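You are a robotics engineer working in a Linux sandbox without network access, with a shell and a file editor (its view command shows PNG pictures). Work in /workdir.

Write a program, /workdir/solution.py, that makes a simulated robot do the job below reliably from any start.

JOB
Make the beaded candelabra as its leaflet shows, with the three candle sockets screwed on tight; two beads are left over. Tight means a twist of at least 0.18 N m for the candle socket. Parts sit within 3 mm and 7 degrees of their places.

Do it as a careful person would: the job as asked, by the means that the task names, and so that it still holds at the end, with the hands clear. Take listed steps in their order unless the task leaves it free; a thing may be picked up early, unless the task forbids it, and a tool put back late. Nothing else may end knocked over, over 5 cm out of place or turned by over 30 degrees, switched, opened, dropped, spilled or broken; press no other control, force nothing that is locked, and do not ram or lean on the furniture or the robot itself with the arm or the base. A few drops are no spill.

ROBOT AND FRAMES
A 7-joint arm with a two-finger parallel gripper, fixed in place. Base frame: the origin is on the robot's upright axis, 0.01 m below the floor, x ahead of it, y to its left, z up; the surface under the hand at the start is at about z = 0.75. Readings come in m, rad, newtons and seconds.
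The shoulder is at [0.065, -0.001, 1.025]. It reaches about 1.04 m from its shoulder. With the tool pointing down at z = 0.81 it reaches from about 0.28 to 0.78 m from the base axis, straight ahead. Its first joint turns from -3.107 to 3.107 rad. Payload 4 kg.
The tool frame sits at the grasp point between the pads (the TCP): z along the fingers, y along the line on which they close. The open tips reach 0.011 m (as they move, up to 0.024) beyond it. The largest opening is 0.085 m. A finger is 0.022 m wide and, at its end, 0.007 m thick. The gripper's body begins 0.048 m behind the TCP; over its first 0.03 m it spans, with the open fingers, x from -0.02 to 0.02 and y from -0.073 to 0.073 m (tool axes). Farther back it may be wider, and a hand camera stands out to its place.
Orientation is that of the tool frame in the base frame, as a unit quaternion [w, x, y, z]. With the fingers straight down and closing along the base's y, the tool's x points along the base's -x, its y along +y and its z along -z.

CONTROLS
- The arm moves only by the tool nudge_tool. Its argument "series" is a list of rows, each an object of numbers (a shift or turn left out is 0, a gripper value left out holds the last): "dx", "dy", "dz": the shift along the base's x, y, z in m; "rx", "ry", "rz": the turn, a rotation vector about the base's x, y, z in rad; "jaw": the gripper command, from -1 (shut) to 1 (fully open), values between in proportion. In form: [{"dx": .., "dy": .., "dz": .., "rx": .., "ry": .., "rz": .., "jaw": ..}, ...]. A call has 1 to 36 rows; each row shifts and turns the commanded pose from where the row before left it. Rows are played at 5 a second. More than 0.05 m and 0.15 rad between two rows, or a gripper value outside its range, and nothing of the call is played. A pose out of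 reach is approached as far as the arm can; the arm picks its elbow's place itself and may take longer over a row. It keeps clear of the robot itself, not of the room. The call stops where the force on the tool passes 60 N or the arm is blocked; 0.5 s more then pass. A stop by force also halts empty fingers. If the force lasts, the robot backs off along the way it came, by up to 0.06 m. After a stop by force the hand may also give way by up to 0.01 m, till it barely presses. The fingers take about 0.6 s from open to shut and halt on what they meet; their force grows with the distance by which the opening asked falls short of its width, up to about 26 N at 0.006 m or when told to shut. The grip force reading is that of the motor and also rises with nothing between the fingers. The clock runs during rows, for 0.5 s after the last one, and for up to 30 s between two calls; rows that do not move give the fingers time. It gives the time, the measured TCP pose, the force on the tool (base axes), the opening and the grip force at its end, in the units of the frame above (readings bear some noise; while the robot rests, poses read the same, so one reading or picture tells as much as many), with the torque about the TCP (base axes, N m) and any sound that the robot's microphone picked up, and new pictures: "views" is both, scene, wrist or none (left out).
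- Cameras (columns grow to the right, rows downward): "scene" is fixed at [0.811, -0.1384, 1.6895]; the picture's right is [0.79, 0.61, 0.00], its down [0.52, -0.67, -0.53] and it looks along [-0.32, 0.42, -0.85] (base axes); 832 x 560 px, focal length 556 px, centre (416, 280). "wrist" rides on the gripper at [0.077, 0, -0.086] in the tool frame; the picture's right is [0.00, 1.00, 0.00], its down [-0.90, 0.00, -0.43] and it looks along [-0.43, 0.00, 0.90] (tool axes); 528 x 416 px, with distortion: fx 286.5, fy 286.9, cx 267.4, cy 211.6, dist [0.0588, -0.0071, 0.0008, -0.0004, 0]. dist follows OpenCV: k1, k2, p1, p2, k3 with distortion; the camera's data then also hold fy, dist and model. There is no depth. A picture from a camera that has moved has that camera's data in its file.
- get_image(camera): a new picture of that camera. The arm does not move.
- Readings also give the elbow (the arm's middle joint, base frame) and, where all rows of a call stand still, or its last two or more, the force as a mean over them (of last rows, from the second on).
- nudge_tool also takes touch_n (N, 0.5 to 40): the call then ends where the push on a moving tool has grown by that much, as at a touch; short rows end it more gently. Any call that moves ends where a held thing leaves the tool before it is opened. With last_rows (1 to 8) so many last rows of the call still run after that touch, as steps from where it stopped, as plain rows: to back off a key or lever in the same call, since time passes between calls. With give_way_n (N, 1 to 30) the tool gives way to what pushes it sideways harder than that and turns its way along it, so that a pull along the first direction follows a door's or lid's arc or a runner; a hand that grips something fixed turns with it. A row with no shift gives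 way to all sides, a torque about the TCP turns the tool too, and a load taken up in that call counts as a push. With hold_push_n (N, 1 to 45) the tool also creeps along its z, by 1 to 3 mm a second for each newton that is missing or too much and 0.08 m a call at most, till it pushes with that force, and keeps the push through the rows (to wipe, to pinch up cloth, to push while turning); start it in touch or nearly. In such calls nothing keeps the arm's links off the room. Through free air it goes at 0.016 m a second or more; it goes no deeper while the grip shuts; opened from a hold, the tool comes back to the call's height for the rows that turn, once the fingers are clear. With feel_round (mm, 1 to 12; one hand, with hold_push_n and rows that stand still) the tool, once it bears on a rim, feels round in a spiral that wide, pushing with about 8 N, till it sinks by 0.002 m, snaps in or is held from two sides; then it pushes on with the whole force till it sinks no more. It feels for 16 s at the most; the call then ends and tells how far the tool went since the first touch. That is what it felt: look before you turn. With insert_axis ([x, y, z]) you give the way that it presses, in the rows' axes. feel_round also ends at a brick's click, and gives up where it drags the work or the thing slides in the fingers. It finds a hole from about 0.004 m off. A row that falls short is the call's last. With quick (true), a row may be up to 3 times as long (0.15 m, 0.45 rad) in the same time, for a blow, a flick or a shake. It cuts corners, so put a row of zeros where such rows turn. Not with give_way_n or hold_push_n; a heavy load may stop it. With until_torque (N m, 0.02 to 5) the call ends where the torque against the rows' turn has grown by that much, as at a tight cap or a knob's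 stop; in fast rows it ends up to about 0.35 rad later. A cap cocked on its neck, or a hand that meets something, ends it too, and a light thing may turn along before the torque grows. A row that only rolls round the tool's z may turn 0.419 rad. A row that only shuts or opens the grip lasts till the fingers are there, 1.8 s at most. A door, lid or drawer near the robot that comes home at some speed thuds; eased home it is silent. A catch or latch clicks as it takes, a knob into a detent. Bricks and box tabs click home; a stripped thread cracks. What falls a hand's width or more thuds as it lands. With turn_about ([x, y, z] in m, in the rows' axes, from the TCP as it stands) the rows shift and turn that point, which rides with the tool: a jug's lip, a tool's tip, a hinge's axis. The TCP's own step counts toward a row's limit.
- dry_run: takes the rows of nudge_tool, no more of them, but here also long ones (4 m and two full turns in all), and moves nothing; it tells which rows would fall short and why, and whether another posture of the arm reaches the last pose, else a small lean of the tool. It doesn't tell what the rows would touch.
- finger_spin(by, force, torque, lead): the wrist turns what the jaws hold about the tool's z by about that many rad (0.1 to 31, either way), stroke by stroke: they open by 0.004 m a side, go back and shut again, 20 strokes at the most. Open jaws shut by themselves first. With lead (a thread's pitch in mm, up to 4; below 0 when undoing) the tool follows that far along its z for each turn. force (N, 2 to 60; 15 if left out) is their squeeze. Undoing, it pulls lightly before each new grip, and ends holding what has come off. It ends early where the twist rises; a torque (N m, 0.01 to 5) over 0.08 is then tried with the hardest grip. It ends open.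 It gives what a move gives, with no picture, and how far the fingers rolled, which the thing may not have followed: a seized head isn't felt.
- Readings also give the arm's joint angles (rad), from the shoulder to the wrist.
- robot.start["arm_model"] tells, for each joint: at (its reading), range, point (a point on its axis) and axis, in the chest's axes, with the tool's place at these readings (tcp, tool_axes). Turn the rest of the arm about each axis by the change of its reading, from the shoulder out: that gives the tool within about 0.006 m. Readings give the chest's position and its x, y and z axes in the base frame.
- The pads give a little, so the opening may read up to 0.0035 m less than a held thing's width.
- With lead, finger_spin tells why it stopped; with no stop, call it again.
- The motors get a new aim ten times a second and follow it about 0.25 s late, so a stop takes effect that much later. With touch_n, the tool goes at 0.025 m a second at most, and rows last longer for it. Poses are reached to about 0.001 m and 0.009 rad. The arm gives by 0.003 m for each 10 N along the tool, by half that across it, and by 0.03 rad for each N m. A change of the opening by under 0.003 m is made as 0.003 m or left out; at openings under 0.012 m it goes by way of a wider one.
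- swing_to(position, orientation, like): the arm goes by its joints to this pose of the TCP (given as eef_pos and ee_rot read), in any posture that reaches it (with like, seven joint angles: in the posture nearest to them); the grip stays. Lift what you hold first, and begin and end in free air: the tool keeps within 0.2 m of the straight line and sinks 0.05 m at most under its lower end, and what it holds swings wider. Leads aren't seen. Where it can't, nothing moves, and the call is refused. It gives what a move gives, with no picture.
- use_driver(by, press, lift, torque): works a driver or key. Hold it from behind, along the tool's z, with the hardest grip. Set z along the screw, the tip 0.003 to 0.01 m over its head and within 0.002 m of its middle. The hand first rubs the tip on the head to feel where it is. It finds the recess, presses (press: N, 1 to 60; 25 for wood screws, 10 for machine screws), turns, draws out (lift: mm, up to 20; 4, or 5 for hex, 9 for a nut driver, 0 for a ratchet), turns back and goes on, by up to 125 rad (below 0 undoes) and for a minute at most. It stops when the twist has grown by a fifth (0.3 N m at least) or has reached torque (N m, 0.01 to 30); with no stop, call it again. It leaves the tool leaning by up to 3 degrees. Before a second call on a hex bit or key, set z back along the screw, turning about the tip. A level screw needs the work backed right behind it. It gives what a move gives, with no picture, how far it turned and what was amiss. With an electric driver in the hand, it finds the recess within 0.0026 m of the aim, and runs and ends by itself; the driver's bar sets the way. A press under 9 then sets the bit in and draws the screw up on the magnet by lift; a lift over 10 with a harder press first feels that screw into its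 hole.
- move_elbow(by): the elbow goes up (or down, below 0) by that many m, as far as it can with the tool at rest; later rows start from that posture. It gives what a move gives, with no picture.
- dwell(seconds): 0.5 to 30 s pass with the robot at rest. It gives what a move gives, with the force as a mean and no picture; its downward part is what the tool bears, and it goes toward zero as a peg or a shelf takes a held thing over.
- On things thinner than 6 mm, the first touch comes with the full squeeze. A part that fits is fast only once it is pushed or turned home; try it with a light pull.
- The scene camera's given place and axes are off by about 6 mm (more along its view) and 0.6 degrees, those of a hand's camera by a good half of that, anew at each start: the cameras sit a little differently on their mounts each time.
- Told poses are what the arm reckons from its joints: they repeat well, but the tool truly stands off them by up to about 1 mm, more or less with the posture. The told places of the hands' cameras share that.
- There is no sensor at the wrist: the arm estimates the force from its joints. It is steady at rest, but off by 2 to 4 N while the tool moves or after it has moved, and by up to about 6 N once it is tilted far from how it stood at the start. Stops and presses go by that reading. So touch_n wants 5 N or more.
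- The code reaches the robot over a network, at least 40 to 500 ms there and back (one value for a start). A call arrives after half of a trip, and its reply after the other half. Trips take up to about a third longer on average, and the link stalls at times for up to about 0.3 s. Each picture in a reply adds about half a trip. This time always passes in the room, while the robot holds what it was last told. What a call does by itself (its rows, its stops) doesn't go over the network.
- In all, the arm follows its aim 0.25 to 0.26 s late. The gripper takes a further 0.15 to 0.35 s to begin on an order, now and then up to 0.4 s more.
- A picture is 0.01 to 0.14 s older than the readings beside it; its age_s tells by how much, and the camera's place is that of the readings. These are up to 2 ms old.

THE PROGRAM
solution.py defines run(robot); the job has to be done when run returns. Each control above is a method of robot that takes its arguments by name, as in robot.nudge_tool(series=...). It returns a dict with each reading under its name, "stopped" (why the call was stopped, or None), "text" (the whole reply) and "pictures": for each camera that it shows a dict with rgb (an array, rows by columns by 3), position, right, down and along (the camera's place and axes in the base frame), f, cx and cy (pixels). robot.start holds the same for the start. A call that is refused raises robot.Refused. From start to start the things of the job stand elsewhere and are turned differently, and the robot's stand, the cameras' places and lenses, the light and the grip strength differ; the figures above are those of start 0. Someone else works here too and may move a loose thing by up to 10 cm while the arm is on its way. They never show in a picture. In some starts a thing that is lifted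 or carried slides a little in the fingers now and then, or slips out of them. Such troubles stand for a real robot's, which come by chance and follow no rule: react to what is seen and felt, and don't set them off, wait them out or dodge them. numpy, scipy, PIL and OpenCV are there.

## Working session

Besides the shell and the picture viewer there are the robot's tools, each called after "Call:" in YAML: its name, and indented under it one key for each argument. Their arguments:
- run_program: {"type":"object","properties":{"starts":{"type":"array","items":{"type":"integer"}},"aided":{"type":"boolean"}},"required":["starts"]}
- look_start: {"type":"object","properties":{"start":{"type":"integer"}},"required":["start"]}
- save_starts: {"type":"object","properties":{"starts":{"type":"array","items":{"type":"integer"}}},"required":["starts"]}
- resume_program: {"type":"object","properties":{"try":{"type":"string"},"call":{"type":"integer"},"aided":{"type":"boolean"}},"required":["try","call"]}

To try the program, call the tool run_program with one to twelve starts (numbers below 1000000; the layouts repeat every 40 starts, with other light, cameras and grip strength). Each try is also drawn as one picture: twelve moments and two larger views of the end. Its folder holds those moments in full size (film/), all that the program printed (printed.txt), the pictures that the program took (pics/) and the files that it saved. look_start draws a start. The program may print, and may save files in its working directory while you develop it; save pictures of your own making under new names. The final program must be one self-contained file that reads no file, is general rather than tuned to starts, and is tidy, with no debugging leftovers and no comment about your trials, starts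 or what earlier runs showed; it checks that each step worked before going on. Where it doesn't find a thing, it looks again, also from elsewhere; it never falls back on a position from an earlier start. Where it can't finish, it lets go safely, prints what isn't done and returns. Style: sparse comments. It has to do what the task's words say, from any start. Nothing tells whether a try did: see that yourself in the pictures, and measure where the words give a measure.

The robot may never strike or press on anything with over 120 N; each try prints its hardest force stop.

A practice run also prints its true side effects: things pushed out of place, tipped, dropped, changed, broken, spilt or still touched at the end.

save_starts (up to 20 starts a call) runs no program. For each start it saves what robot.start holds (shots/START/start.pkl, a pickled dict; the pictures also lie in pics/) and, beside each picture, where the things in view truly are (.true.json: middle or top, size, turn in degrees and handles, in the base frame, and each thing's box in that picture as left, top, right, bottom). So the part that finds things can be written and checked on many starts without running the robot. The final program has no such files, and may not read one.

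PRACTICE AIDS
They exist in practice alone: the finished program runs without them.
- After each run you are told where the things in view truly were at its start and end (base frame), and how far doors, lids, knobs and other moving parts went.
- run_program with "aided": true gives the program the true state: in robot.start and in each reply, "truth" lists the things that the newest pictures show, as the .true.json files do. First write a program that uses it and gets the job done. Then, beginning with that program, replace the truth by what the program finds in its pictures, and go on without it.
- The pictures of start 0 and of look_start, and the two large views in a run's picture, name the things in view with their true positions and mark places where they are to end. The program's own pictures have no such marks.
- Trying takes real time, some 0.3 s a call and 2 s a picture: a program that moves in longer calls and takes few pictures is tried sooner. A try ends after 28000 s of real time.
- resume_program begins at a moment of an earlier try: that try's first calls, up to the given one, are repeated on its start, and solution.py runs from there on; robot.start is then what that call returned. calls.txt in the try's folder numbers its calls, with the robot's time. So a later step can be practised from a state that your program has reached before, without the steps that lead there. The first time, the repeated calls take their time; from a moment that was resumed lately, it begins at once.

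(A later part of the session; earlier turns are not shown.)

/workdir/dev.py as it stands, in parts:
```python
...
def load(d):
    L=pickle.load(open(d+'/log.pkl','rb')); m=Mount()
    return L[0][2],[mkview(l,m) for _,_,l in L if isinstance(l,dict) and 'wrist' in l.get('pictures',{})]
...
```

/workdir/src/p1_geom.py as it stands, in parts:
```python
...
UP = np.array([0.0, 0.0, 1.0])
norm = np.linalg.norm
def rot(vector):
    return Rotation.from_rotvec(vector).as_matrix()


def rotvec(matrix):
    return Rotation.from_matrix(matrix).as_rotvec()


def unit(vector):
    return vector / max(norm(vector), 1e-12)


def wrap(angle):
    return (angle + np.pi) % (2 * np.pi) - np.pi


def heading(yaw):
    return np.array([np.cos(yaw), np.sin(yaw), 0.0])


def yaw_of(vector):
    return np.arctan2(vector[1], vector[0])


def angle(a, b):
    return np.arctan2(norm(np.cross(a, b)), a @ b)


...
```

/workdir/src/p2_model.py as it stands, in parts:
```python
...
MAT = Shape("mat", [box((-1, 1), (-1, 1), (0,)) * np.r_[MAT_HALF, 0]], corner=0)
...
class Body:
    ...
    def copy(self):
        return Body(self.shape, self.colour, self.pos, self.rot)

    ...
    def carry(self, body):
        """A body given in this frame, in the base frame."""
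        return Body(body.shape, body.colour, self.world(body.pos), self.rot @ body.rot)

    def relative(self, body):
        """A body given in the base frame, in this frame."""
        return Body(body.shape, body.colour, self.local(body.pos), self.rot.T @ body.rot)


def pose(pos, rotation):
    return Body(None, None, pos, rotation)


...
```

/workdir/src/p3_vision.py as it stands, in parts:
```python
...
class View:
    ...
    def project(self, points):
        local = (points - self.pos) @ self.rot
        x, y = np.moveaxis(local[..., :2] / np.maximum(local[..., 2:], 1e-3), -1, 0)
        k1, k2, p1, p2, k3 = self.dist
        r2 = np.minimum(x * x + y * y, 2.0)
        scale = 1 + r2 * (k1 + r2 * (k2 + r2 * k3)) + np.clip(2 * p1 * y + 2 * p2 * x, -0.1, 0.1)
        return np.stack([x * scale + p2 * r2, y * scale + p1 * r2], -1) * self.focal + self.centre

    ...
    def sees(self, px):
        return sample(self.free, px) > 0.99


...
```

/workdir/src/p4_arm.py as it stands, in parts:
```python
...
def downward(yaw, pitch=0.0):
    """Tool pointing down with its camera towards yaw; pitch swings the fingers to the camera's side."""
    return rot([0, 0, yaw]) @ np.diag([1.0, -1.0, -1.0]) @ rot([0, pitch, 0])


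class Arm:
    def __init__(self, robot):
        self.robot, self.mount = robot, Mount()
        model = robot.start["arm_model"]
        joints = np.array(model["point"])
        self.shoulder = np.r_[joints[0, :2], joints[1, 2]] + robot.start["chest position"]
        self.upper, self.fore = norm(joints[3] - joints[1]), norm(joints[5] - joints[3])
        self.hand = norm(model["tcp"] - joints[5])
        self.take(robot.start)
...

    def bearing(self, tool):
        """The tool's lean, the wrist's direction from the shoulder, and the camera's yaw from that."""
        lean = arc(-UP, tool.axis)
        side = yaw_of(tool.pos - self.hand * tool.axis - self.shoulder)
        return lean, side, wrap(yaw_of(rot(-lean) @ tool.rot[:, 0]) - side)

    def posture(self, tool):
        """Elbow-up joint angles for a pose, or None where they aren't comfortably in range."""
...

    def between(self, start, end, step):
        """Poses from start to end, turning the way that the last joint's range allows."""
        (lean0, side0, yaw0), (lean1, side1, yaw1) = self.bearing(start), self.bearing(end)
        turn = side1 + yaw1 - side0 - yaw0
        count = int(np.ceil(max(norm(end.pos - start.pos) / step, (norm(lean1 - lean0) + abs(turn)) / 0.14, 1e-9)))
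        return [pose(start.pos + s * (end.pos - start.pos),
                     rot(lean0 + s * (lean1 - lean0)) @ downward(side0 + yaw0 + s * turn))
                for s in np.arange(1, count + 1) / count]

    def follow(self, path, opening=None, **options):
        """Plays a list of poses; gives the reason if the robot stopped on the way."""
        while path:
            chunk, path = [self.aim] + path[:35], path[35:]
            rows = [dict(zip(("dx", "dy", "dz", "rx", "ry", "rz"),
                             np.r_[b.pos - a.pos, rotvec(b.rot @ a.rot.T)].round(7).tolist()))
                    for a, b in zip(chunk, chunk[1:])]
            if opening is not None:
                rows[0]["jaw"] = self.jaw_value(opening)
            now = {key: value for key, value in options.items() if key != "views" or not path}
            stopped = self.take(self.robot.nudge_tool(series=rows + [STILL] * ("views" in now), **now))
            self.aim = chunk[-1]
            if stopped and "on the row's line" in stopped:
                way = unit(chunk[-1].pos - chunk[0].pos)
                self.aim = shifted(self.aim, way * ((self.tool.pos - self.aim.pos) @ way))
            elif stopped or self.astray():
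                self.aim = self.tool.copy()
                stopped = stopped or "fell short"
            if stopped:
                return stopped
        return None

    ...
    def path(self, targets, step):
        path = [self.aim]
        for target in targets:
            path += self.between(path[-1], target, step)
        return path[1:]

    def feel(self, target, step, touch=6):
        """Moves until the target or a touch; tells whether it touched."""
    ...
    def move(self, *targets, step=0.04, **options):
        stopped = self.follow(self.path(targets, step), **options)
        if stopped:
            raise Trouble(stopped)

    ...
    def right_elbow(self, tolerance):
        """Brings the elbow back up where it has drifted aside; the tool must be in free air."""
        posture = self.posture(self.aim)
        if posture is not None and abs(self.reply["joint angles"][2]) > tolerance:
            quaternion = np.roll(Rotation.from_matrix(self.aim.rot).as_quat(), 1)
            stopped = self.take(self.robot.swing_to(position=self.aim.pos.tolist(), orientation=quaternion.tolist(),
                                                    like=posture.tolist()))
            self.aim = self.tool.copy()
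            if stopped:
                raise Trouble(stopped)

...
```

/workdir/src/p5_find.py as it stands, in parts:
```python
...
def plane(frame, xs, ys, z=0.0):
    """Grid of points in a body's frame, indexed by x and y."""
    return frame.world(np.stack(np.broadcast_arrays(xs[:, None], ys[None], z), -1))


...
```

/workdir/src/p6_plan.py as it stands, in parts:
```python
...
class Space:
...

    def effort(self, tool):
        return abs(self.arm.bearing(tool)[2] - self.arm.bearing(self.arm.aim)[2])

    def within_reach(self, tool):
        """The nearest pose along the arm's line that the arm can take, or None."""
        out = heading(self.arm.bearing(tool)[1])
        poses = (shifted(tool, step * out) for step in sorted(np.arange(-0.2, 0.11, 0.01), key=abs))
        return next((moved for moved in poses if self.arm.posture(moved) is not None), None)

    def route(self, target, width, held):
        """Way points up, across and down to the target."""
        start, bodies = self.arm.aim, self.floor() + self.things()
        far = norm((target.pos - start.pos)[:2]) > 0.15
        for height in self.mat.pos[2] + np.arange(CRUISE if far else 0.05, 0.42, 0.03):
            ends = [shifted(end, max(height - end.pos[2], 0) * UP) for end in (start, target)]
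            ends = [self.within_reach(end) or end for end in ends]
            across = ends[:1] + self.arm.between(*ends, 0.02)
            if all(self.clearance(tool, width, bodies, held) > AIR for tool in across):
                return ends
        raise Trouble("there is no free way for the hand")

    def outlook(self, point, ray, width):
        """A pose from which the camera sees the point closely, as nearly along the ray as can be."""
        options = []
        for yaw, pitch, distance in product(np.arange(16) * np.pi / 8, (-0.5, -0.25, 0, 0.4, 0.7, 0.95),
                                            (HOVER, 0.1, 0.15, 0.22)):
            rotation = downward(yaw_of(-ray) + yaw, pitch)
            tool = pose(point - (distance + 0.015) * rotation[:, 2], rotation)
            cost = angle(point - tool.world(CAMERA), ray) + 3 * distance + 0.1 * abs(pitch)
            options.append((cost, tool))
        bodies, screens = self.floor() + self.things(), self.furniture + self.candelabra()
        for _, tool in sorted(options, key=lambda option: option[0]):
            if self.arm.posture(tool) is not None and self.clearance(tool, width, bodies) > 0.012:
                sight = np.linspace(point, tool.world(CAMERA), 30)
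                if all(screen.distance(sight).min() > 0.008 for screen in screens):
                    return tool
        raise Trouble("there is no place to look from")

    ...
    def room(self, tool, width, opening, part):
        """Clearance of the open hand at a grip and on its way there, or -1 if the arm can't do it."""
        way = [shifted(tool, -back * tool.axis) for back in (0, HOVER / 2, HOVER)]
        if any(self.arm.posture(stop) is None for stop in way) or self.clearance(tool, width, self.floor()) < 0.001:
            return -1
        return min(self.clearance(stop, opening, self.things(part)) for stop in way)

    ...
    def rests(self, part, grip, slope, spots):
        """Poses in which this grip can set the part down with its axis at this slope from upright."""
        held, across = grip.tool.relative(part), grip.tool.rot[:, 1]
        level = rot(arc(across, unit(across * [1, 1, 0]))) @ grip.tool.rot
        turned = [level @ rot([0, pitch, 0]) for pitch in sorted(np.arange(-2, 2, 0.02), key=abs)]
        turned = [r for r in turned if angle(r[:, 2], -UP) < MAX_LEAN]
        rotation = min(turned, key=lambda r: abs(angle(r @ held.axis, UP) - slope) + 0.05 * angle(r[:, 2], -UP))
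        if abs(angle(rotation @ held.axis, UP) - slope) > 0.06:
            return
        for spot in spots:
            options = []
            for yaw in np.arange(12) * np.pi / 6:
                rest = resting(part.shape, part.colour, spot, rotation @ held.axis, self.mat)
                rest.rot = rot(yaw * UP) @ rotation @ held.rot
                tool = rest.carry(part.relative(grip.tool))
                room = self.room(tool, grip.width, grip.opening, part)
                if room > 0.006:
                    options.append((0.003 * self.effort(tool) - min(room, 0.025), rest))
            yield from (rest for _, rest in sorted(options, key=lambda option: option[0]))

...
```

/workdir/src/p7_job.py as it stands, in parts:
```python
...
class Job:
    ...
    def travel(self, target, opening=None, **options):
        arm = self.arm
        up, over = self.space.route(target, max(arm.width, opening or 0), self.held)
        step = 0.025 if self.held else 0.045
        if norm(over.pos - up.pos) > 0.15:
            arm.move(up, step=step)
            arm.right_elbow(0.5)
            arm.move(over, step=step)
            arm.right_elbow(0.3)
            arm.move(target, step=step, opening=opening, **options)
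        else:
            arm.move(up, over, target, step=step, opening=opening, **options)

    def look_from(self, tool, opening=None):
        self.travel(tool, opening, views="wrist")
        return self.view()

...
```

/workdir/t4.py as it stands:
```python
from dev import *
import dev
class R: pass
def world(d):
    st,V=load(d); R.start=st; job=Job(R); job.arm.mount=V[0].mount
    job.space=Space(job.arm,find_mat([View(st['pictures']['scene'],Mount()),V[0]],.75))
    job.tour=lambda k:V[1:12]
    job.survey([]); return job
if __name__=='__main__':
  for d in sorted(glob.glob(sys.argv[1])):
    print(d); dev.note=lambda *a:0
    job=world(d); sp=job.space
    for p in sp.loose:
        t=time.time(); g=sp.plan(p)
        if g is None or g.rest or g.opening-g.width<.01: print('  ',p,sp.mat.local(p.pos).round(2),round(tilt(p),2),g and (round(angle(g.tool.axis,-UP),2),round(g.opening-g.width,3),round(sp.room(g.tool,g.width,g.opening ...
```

View /workdir/v/a.jpg

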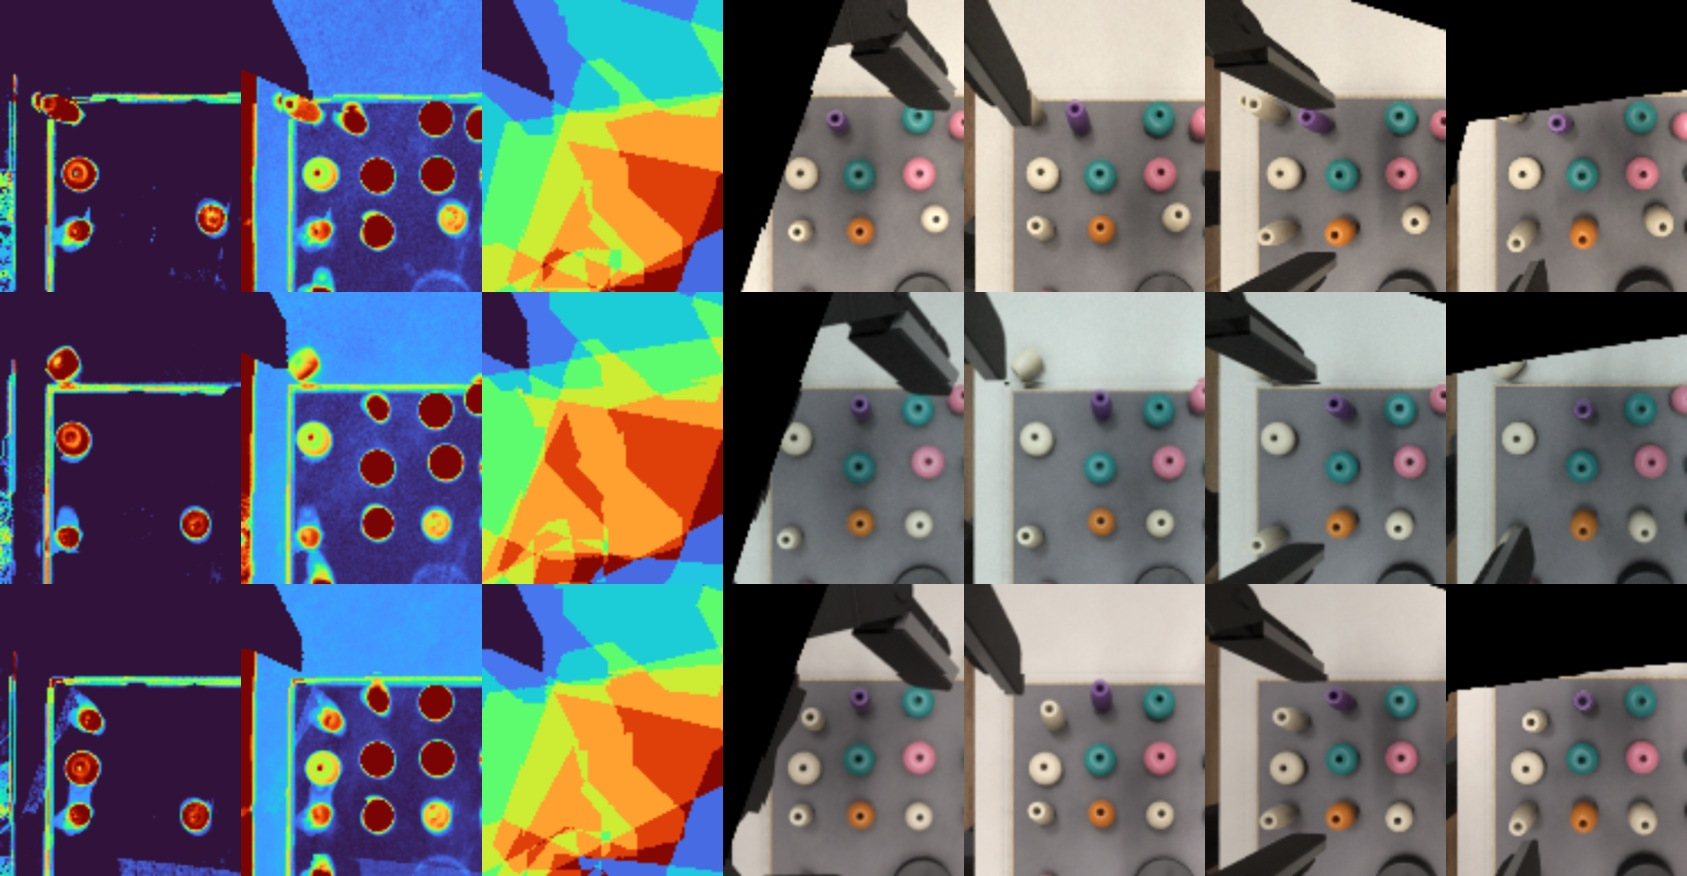

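```bash
cd /workdir && python3 - <<'EOF'
s=open('src/p4_arm.py').read()
s=s[:s.index("    def bearing(self")]+'''    def joints(self, tool):
        """Elbow-up joint angles for a pose."""
        wrist = tool.pos - self.hand * tool.axis - self.shoulder
        a, b = self.upper, self.fore
        span = np.clip(norm(wrist), a - b + 1e-6, a + b - 1e-6)
        out = heading(yaw_of(wrist))
        shoulder = angle(wrist, UP) - np.arccos((a * a + span * span - b * b) / (2 * a * span))
        elbow = np.arccos((span * span - a * a - b * b) / (2 * a * b))
        forearm = np.sin(shoulder + elbow) * out + np.cos(shoulder + elbow) * UP
        level, hinge = np.cross(UP, out), unit(np.cross(forearm, tool.axis))
        twist = -np.arctan2(np.cross(level, hinge) @ forearm, level @ hinge)
        roll = np.arctan2(hinge @ tool.rot[:, 0], -hinge @ tool.rot[:, 1])
        return np.array([yaw_of(wrist), shoulder, 0.0, elbow, twist, angle(forearm, tool.axis), roll])

    def tool_at(self, joints):
        side, shoulder, _, elbow, twist, bend, roll = joints
        upper = rot(side * UP) @ rot([0, shoulder, 0])
        fore = upper @ rot([0, elbow, 0])
        hand = fore @ rot(-twist * UP) @ rot([0, bend, 0]) @ rot((np.pi - roll) * UP)
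        return pose(self.shoulder + (self.upper * upper + self.fore * fore + self.hand * hand) @ UP, hand)

    def reaches(self, tool):
        _, shoulder, _, elbow, twist, bend, roll = self.joints(tool)
        out = self.upper * np.sin(shoulder) + self.fore * np.sin(shoulder + elbow)
        return out > 0.19 and 0.37 < elbow < 2.35 and abs(twist) < 1.9 and 0.22 < bend < 1.92 and abs(roll) < 2.7

    def sweep(self, start, end, step):
        """Poses from start to end with all joints turning evenly, so that they stay in range."""
        first, last = self.joints(start), self.joints(end)
        roll = self.reply["joint angles"][6]
        first[6] = roll + wrap(first[6] - roll)
        path = [start]
        for tool in (self.tool_at(joints) for joints in np.linspace(first, last, 200)[1:-1]):
            if stride(path[-1], tool, step) > 0.85:
                path += between(path[-1], tool, step)
        if len(path) > 1 and stride(path[-1], end, step) < 0.3:
            path.pop()
        return path[1:] + between(path[-1], end, step)

'''+s[s.index("    def follow(self"):]
s=s.replace('''class Arm:''','''def stride(start, end, step):
    return max(norm(end.pos - start.pos) / step, norm(rotvec(end.rot @ start.rot.T)) / 0.145)


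def between(start, end, step):
    count = int(np.ceil(stride(start, end, step) - 1e-6))
    turn = rotvec(end.rot @ start.rot.T)
    return [pose(start.pos + i / count * (end.pos - start.pos), rot(i / count * turn) @ start.rot)
            for i in range(1, count + 1)]


class Arm:''').replace("self.between(","between(").replace("        return path[1:]\n\n    def feel","        return path[1:] or path\n\n    def feel")
s=s.replace('''        posture = self.posture(self.aim)
        if posture is not None and abs''','''        if self.reaches(self.aim) and abs''').replace("like=posture.tolist()","like=self.joints(self.aim).tolist()")
open('src/p4_arm.py','w').write(s)

s=open('src/p6_plan.py').read()
s=s.replace('''    def effort(self, tool):
        return abs(self.arm.bearing(tool)[2] - self.arm.bearing(self.arm.aim)[2])

''','')
s=s.replace("heading(self.arm.bearing(tool)[1])","heading(self.arm.joints(tool)[0])").replace("self.arm.posture(moved) is not None","self.arm.reaches(moved)").replace("self.arm.posture(tool) is not None","self.arm.reaches(tool)")
s=s.replace("any(self.arm.posture(stop) is None for stop in way)","not all(self.arm.reaches(stop) for stop in way)").replace("self.arm.bearing(tool)[2]","self.arm.joints(tool)[6]").replace("0.003 * self.effort(tool)","0.003 * norm(self.arm.joints(tool)[[4, 6]])")
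s=s.replace('''    def route(self, target, width, held):
        """Way points up, across and down to the target."""''','''    def route(self, target, width, held, step):
        """The lowest free path from over the present pose to over the target."""''').replace("self.arm.between(*ends, 0.02)","self.arm.sweep(*ends, step)").replace("                return ends\n","                return across\n")
open('src/p6_plan.py','w').write(s)

s=open('src/p7_job.py').read()
s=s[:s.index("        up, over = self.space.route")]+'''        step = 0.028 if self.held else 0.045
        across = self.space.route(target, max(arm.width, opening or 0), self.held, step)
        if norm(across[-1].pos - across[0].pos) > 0.15 or len(across) > 12:
            arm.move(across[0], step=step)
            arm.right_elbow(0.6)
            arm.move(*across, step=step + 0.004)
            arm.right_elbow(0.35)
            across = []
        arm.move(*across, target, step=step, opening=opening, **options)

'''+s[s.index("    def look_from"):]
open('src/p7_job.py','w').write(s)
EOF
cat > t8.py <<'EOF'
from t4 import *
st,V=load('runs/009_start0'); R.start=st; arm=Arm(R); v=V[1]
t=pose([.5,.2,.9],downward(1.2,.5)); t2=arm.tool_at(arm.joints(t)); print(t2.pos-t.pos,rotvec(t2.rot@t.rot.T))
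cam=v.tool.relative(pose(v.pos,v.rot))
M=pickle.load(open('mats.pkl','rb')); mats=[Body(MAT,0,*M[s]) for s in (10,22,12,27,37,15)]
P=plane(pose(np.zeros(3),np.eye(3)),np.arange(-.46,.47,.02),np.arange(-.21,.22,.02),.01)
def cov(q):
    c=pose(q[:3],downward(np.pi/2+q[3],q[4])).carry(cam); v.pos,v.rot=c.pos,c.rot
    s=v.sees(v.project(P))&v.sees(v.project(P+[0,0,.03])); d=P-c.pos; n=norm(d,axis=2); s&=n<.52
    return s,d/n[...,None]
def ok(q):
    return all(arm.reaches(pose(m.world(q[:3]),downward(yaw_of(m.rot[:,1])+q[3],q[4]))) for m in mats)
def score(C):
    S=np.array([c[0] for c in C]); D=np.array([c[1] for c in C]); n=S.sum(0)
    m=(D*S[...,None]).sum(0)/np.maximum(n,1)[...,None]; spread=np.sqrt(np.maximum(1-(m**2).sum(2),0))*(n>0)
    return -np.mean(np.maximum(5-n,0)**2)-np.mean((np.maximum(.4-spread,0)*10)**2),n,spread
T=np.array([(-0.24,0,.3,-.35,.7),(0,0,.3,0,.7),(.24,0,.3,.25,.7),(.34,0,.26,-1.2,.65),(.25,0,.25,-1.7,.1),(.25,-.1,.26,-2.2,.3),(0,.04,.27,0,.2),(-.25,-.05,.25,-1.57,0),(-.3,.02,.2,0,.1),(-.3,0,.2,1.4,.3),(-.25,-.1,.25,2.0,.3),(.1,0,.26,1.4,0)])
T0=T.copy(); rng=np.random.default_rng(0); C=[cov(q) for q in T]; best=score(C)[0]-sum(not ok(q) for q in T)
lim=np.array([.12,.12,.03,.5,.35]); OK=[ok(q) for q in T]
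for it in range(12000):
    i=rng.integers(4,12); q=np.clip(T[i]+rng.normal(size=5)*lim*.25,T0[i]-lim,T0[i]+lim); q[1]=min(q[1],.06); q[4]=max(q[4],0); q=np.r_[q[:3].round(2),q[3:].round(1)]
    C2=C[:i]+[cov(q)]+C[i+1:]; s=score(C2)[0]
    if s-sum(not o for j,o in enumerate(OK) if j!=i)>best and ok(q): T[i]=q; C=C2; OK[i]=True; best=s-sum(not o for o in OK)
print([tuple(q.tolist()) for q in T],OK,best); s,n,sp=score(C); print(n[::3,::3].T[::-1], sp.min())
EOF
python3 t8.py
```

```text
[0. 0. 0.] [ 0. -0.  0.]
[(-0.24, 0.0, 0.3, -0.35, 0.7), (0.0, 0.0, 0.3, 0.0, 0.7), (0.24, 0.0, 0.3, 0.25, 0.7), (0.34, 0.0, 0.26, -1.2, 0.65), (0.35, -0.07, 0.28, -1.3, 0.2), (0.24, -0.17, 0.25, -2.7, 0.0), (0.12, 0.06, 0.29, 0.2, 0.2), (-0.17, -0.07, 0.28, -1.3, 0.2), (-0.25, 0.06, 0.23, -0.4, 0.0), (-0.42, -0.01, 0.23, 1.2, 0.0), (-0.32, -0.1, 0.27, 2.5, 0.0), (0.17, -0.01, 0.26, 1.1, 0.0)] [True, True, True, True, True, True, True, True, True, True, True, True] -1.1387958081296767
[[3 4 4 4 4 4 3 3 3 3 3 5 5 5 4 4]
 [4 4 4 6 6 6 4 5 4 3 5 6 6 5 5 4]
 [4 3 4 6 5 6 6 6 4 5 5 7 7 5 5 4]
 [4 3 4 6 6 6 7 7 5 6 4 5 7 5 4 4]
 [3 5 5 5 5 6 5 6 5 6 5 5 6 5 6 4]
 [4 4 5 5 5 6 5 4 5 5 6 5 6 5 5 4]
 [4 4 4 4 4 4 4 4 5 4 5 4 5 4 3 4]
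 [2 3 3 3 4 3 2 4 4 4 4 4 2 3 3 3]] 0.08916221026782747
```

```bash
cd /workdir && ls && wc -l src/*.py && cat src/p1_geom.py src/p2_model.py
```

```text
cal1.pkl
cal2.pkl
dbg0.py
dbg1.py
dev.py
exp0.py
exp1.py
exp2.py
lib0.py
mats.pkl
mont.py
pics
runs
shots
solution.py
src
start0
t1.py
t2.py
t3.py
t4.py
t5.py
t6.py
t7.py
t8.py
v
   49 src/p1_geom.py
  131 src/p2_model.py
  213 src/p3_vision.py
  158 src/p4_arm.py
  230 src/p5_find.py
  193 src/p6_plan.py
  317 src/p7_job.py
 1291 total
"""Builds the beaded candelabra: threads beads and drip pans on the rods and screws the sockets on."""
from collections import Counter, namedtuple
from functools import lru_cache
from itertools import islice, product

import cv2
import numpy as np
from scipy import ndimage
from scipy.spatial import ConvexHull
from scipy.spatial.transform import Rotation

UP = np.array([0.0, 0.0, 1.0])
norm = np.linalg.norm


def rot(vector):
    return Rotation.from_rotvec(vector).as_matrix()


def rotvec(matrix):
    return Rotation.from_matrix(matrix).as_rotvec()


def unit(vector):
    return vector / max(norm(vector), 1e-12)


def wrap(angle):
    return (angle + np.pi) % (2 * np.pi) - np.pi


def heading(yaw):
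    return np.array([np.cos(yaw), np.sin(yaw), 0.0])


def yaw_of(vector):
    return np.arctan2(vector[1], vector[0])


def angle(a, b):
    return np.arctan2(norm(np.cross(a, b)), a @ b)


def arc(a, b):
    """Rotation vector of the shortest turn from direction a to direction b."""
    cross = np.cross(a, b)
    about = cross if norm(cross) > 1e-9 else np.cross(a, [0.6, 0.8, 0.1])
    return unit(about) * angle(a, b)


# ---------------------------------------------------------------- the kit

def lathe(profile, centre=(0, 0), count=48):
    """Points of a round body from its (radius, height) profile in mm."""
    angles = np.linspace(0, 2 * np.pi, count, endpoint=False)
    return np.array([[centre[0] + r * np.cos(a), centre[1] + r * np.sin(a), z]
                     for r, z in profile for a in angles]) / 1000


def box(x, y, z):
    return np.array([[a, b, c] for a in x for b in y for c in z])


def beyond(a, b):
    """Signed distance to a corner, from the signed distances to its two faces."""
    return np.hypot(np.maximum(a, 0), np.maximum(b, 0)) + np.minimum(np.maximum(a, b), 0)


class Shape:
    """Convex pieces, circles (radius, height, facing) round the holes, and the corner radius in plan."""

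    def __init__(self, name, pieces, holes=(), corner=1.0):
        self.name, self.pieces, self.holes, self.corner = name, pieces, holes, corner
        self.points = np.vstack(pieces)
        self.radius = norm(self.points[:, :2], axis=1).max()
        self.height = np.ptp(self.points[:, 2])
        self.bounds = [((piece.max(0) + piece.min(0)) / 2, np.ptp(piece, axis=0) / 2) for piece in pieces]

    def plan_distance(self, x, y, piece=0):
        middle, half = self.bounds[piece]
        corner = min(self.corner, *half[:2])
        return beyond(abs(x - middle[0]) - half[0] + corner, abs(y - middle[1]) - half[1] + corner) - corner

    def distance(self, x, y, z):
        return np.min([beyond(self.plan_distance(x, y, i), abs(z - middle[2]) - half[2])
                       for i, (middle, half) in enumerate(self.bounds)], 0)


def bead_shape(name, radius, height, end_radius):
    last = np.arccos(end_radius / radius)
    profile = [(radius * np.cos(a), height / 2 * np.sin(a) / np.sin(last)) for a in np.linspace(-last, last, 21)]
    return Shape(name, [lathe(profile)], [(4.5, height / 2, 1), (4.5, -height / 2, -1)])


BALL = bead_shape("ball", 17.9, 31, 9)
BARREL = bead_shape("barrel", 13.95, 38, 10)
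SAUCER = bead_shape("saucer", 21.9, 17, 11.8)
PAN = Shape("drip pan", [lathe([(10, -6), (25.8, -3.9), (27.25, 6)])], [(4.45, -1.2, 1), (4.45, -6, -1)])
SOCKET = Shape("socket", [lathe([(12.4, -18.5), (13.4, -17.5), (13.4, 16.5)]), lathe([(14.3, 16.5), (14.3, 18.5)])],
               [(4, -18.5, -1)])
ROD_PITCH, ROD_TOPS, PLATE = 0.085, (0.125, 0.174, 0.125), 0.02
BASE = Shape("base", [np.vstack([lathe([(41.7, 0), (41.7, PLATE * 1000)], (x, 0)) for x in (-85, 85)])]
             + [lathe([(3.85, PLATE * 1000), (3.85, top * 1000 - 1.5), (2.7, top * 1000)], (85 * (i - 1), 0))
                for i, top in enumerate(ROD_TOPS)])
MAT_HALF, MAT_THICKNESS = np.array([0.366, 0.161]), 0.01
MAT = Shape("mat", [box((-1, 1), (-1, 1), (0,)) * np.r_[MAT_HALF, 0]], corner=0)
BOARD = Shape("board", [box((-0.371, 0.371), (-0.166, 0.166), (-0.1, 0))], corner=0)
TABLE = Shape("table", [box((-2, 2), (-2, 2), (-1, -MAT_THICKNESS))], corner=0)
TRAY = Shape("tray", [box((-0.12, 0.12), (-0.15, 0.15), (-MAT_THICKNESS, 0.075))], corner=0.024)
LEAFLET = Shape("leaflet", [box((-0.228, 0.228), (-0.002, 0.1), (0, 0.315))], corner=0)
LEAFLET_LEAN = 0.51

# the leaflet's steps in their order: rod, colour, shape
STEPS = [(1, "purple", BARREL), (0, "teal", SAUCER), (2, "teal", SAUCER),
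         (1, "cream", SAUCER), (0, "pink", BALL), (2, "pink", BALL),
         (1, "teal", BALL), (0, "cream", BARREL), (2, "cream", BARREL),
         (1, "pink", SAUCER), (1, "cream", BALL),
         (0, "gold", PAN), (0, "gold", SOCKET), (2, "gold", PAN), (2, "gold", SOCKET),
         (1, "gold", PAN), (1, "gold", SOCKET)]
FIRST_SEAT, RISE = 0.022, {SAUCER: 0.017, BALL: 0.0316, BARREL: 0.038, PAN: 0.0048, SOCKET: 0.037}
SPARE = [("orange", BALL), ("pink", BARREL)]


class Body:
    def __init__(self, shape, colour, pos, rotation=np.eye(3)):
        self.shape, self.colour = shape, colour
        self.pos, self.rot = np.array(pos, float), np.array(rotation, float)

    def __str__(self):
        return f"{self.colour} {self.shape.name}"

    @property
    def axis(self):
        return self.rot[:, 2]

    def copy(self):
        return Body(self.shape, self.colour, self.pos, self.rot)

    def world(self, points):
        return np.asarray(points) @ self.rot.T + self.pos

    def local(self, points):
        return (points - self.pos) @ self.rot

    def distance(self, points):
        return self.shape.distance(*np.moveaxis(self.local(points), -1, 0))

    def carry(self, body):
        """A body given in this frame, in the base frame."""
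        return Body(body.shape, body.colour, self.world(body.pos), self.rot @ body.rot)

    def relative(self, body):
        """A body given in the base frame, in this frame."""
        return Body(body.shape, body.colour, self.local(body.pos), self.rot.T @ body.rot)


def pose(pos, rotation):
    return Body(None, None, pos, rotation)


def shifted(body, shift):
    return Body(body.shape, body.colour, body.pos + shift, body.rot)


def finger_reach(width):
    """How far the finger tips stand beyond the TCP at this opening."""
    return np.sqrt(0.0572 ** 2 - (width / 2 - 0.0049) ** 2) - 0.0325


def finger_pieces(width):
    tip, half = finger_reach(width), width / 2
    pad = np.vstack([box((-0.011, 0.011), (half, half + 0.0075), (tip,)),
                     box((-0.011, 0.011), (half, half + 0.015), (tip - 0.038,))])
    joint = box((-0.014, 0.014), (half + 0.002, half + 0.02), (tip - 0.036, tip - 0.05))
    outer = np.vstack([joint, box((-0.014, 0.014), (half + 0.02, half + 0.032), (tip - 0.05,)),
                       box((-0.014, 0.014), (0.04, 0.05 + 0.55 * half), (-0.075,))])
    inner = np.vstack([box((-0.02, 0.02), (half + 0.002, half + 0.014), (tip - 0.039,)),
                       box((-0.02, 0.02), (0.006, 0.02), (-0.075,))])
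    return [piece * [1, side, 1] for side in (-1, 1) for piece in (pad, outer, inner)]
```

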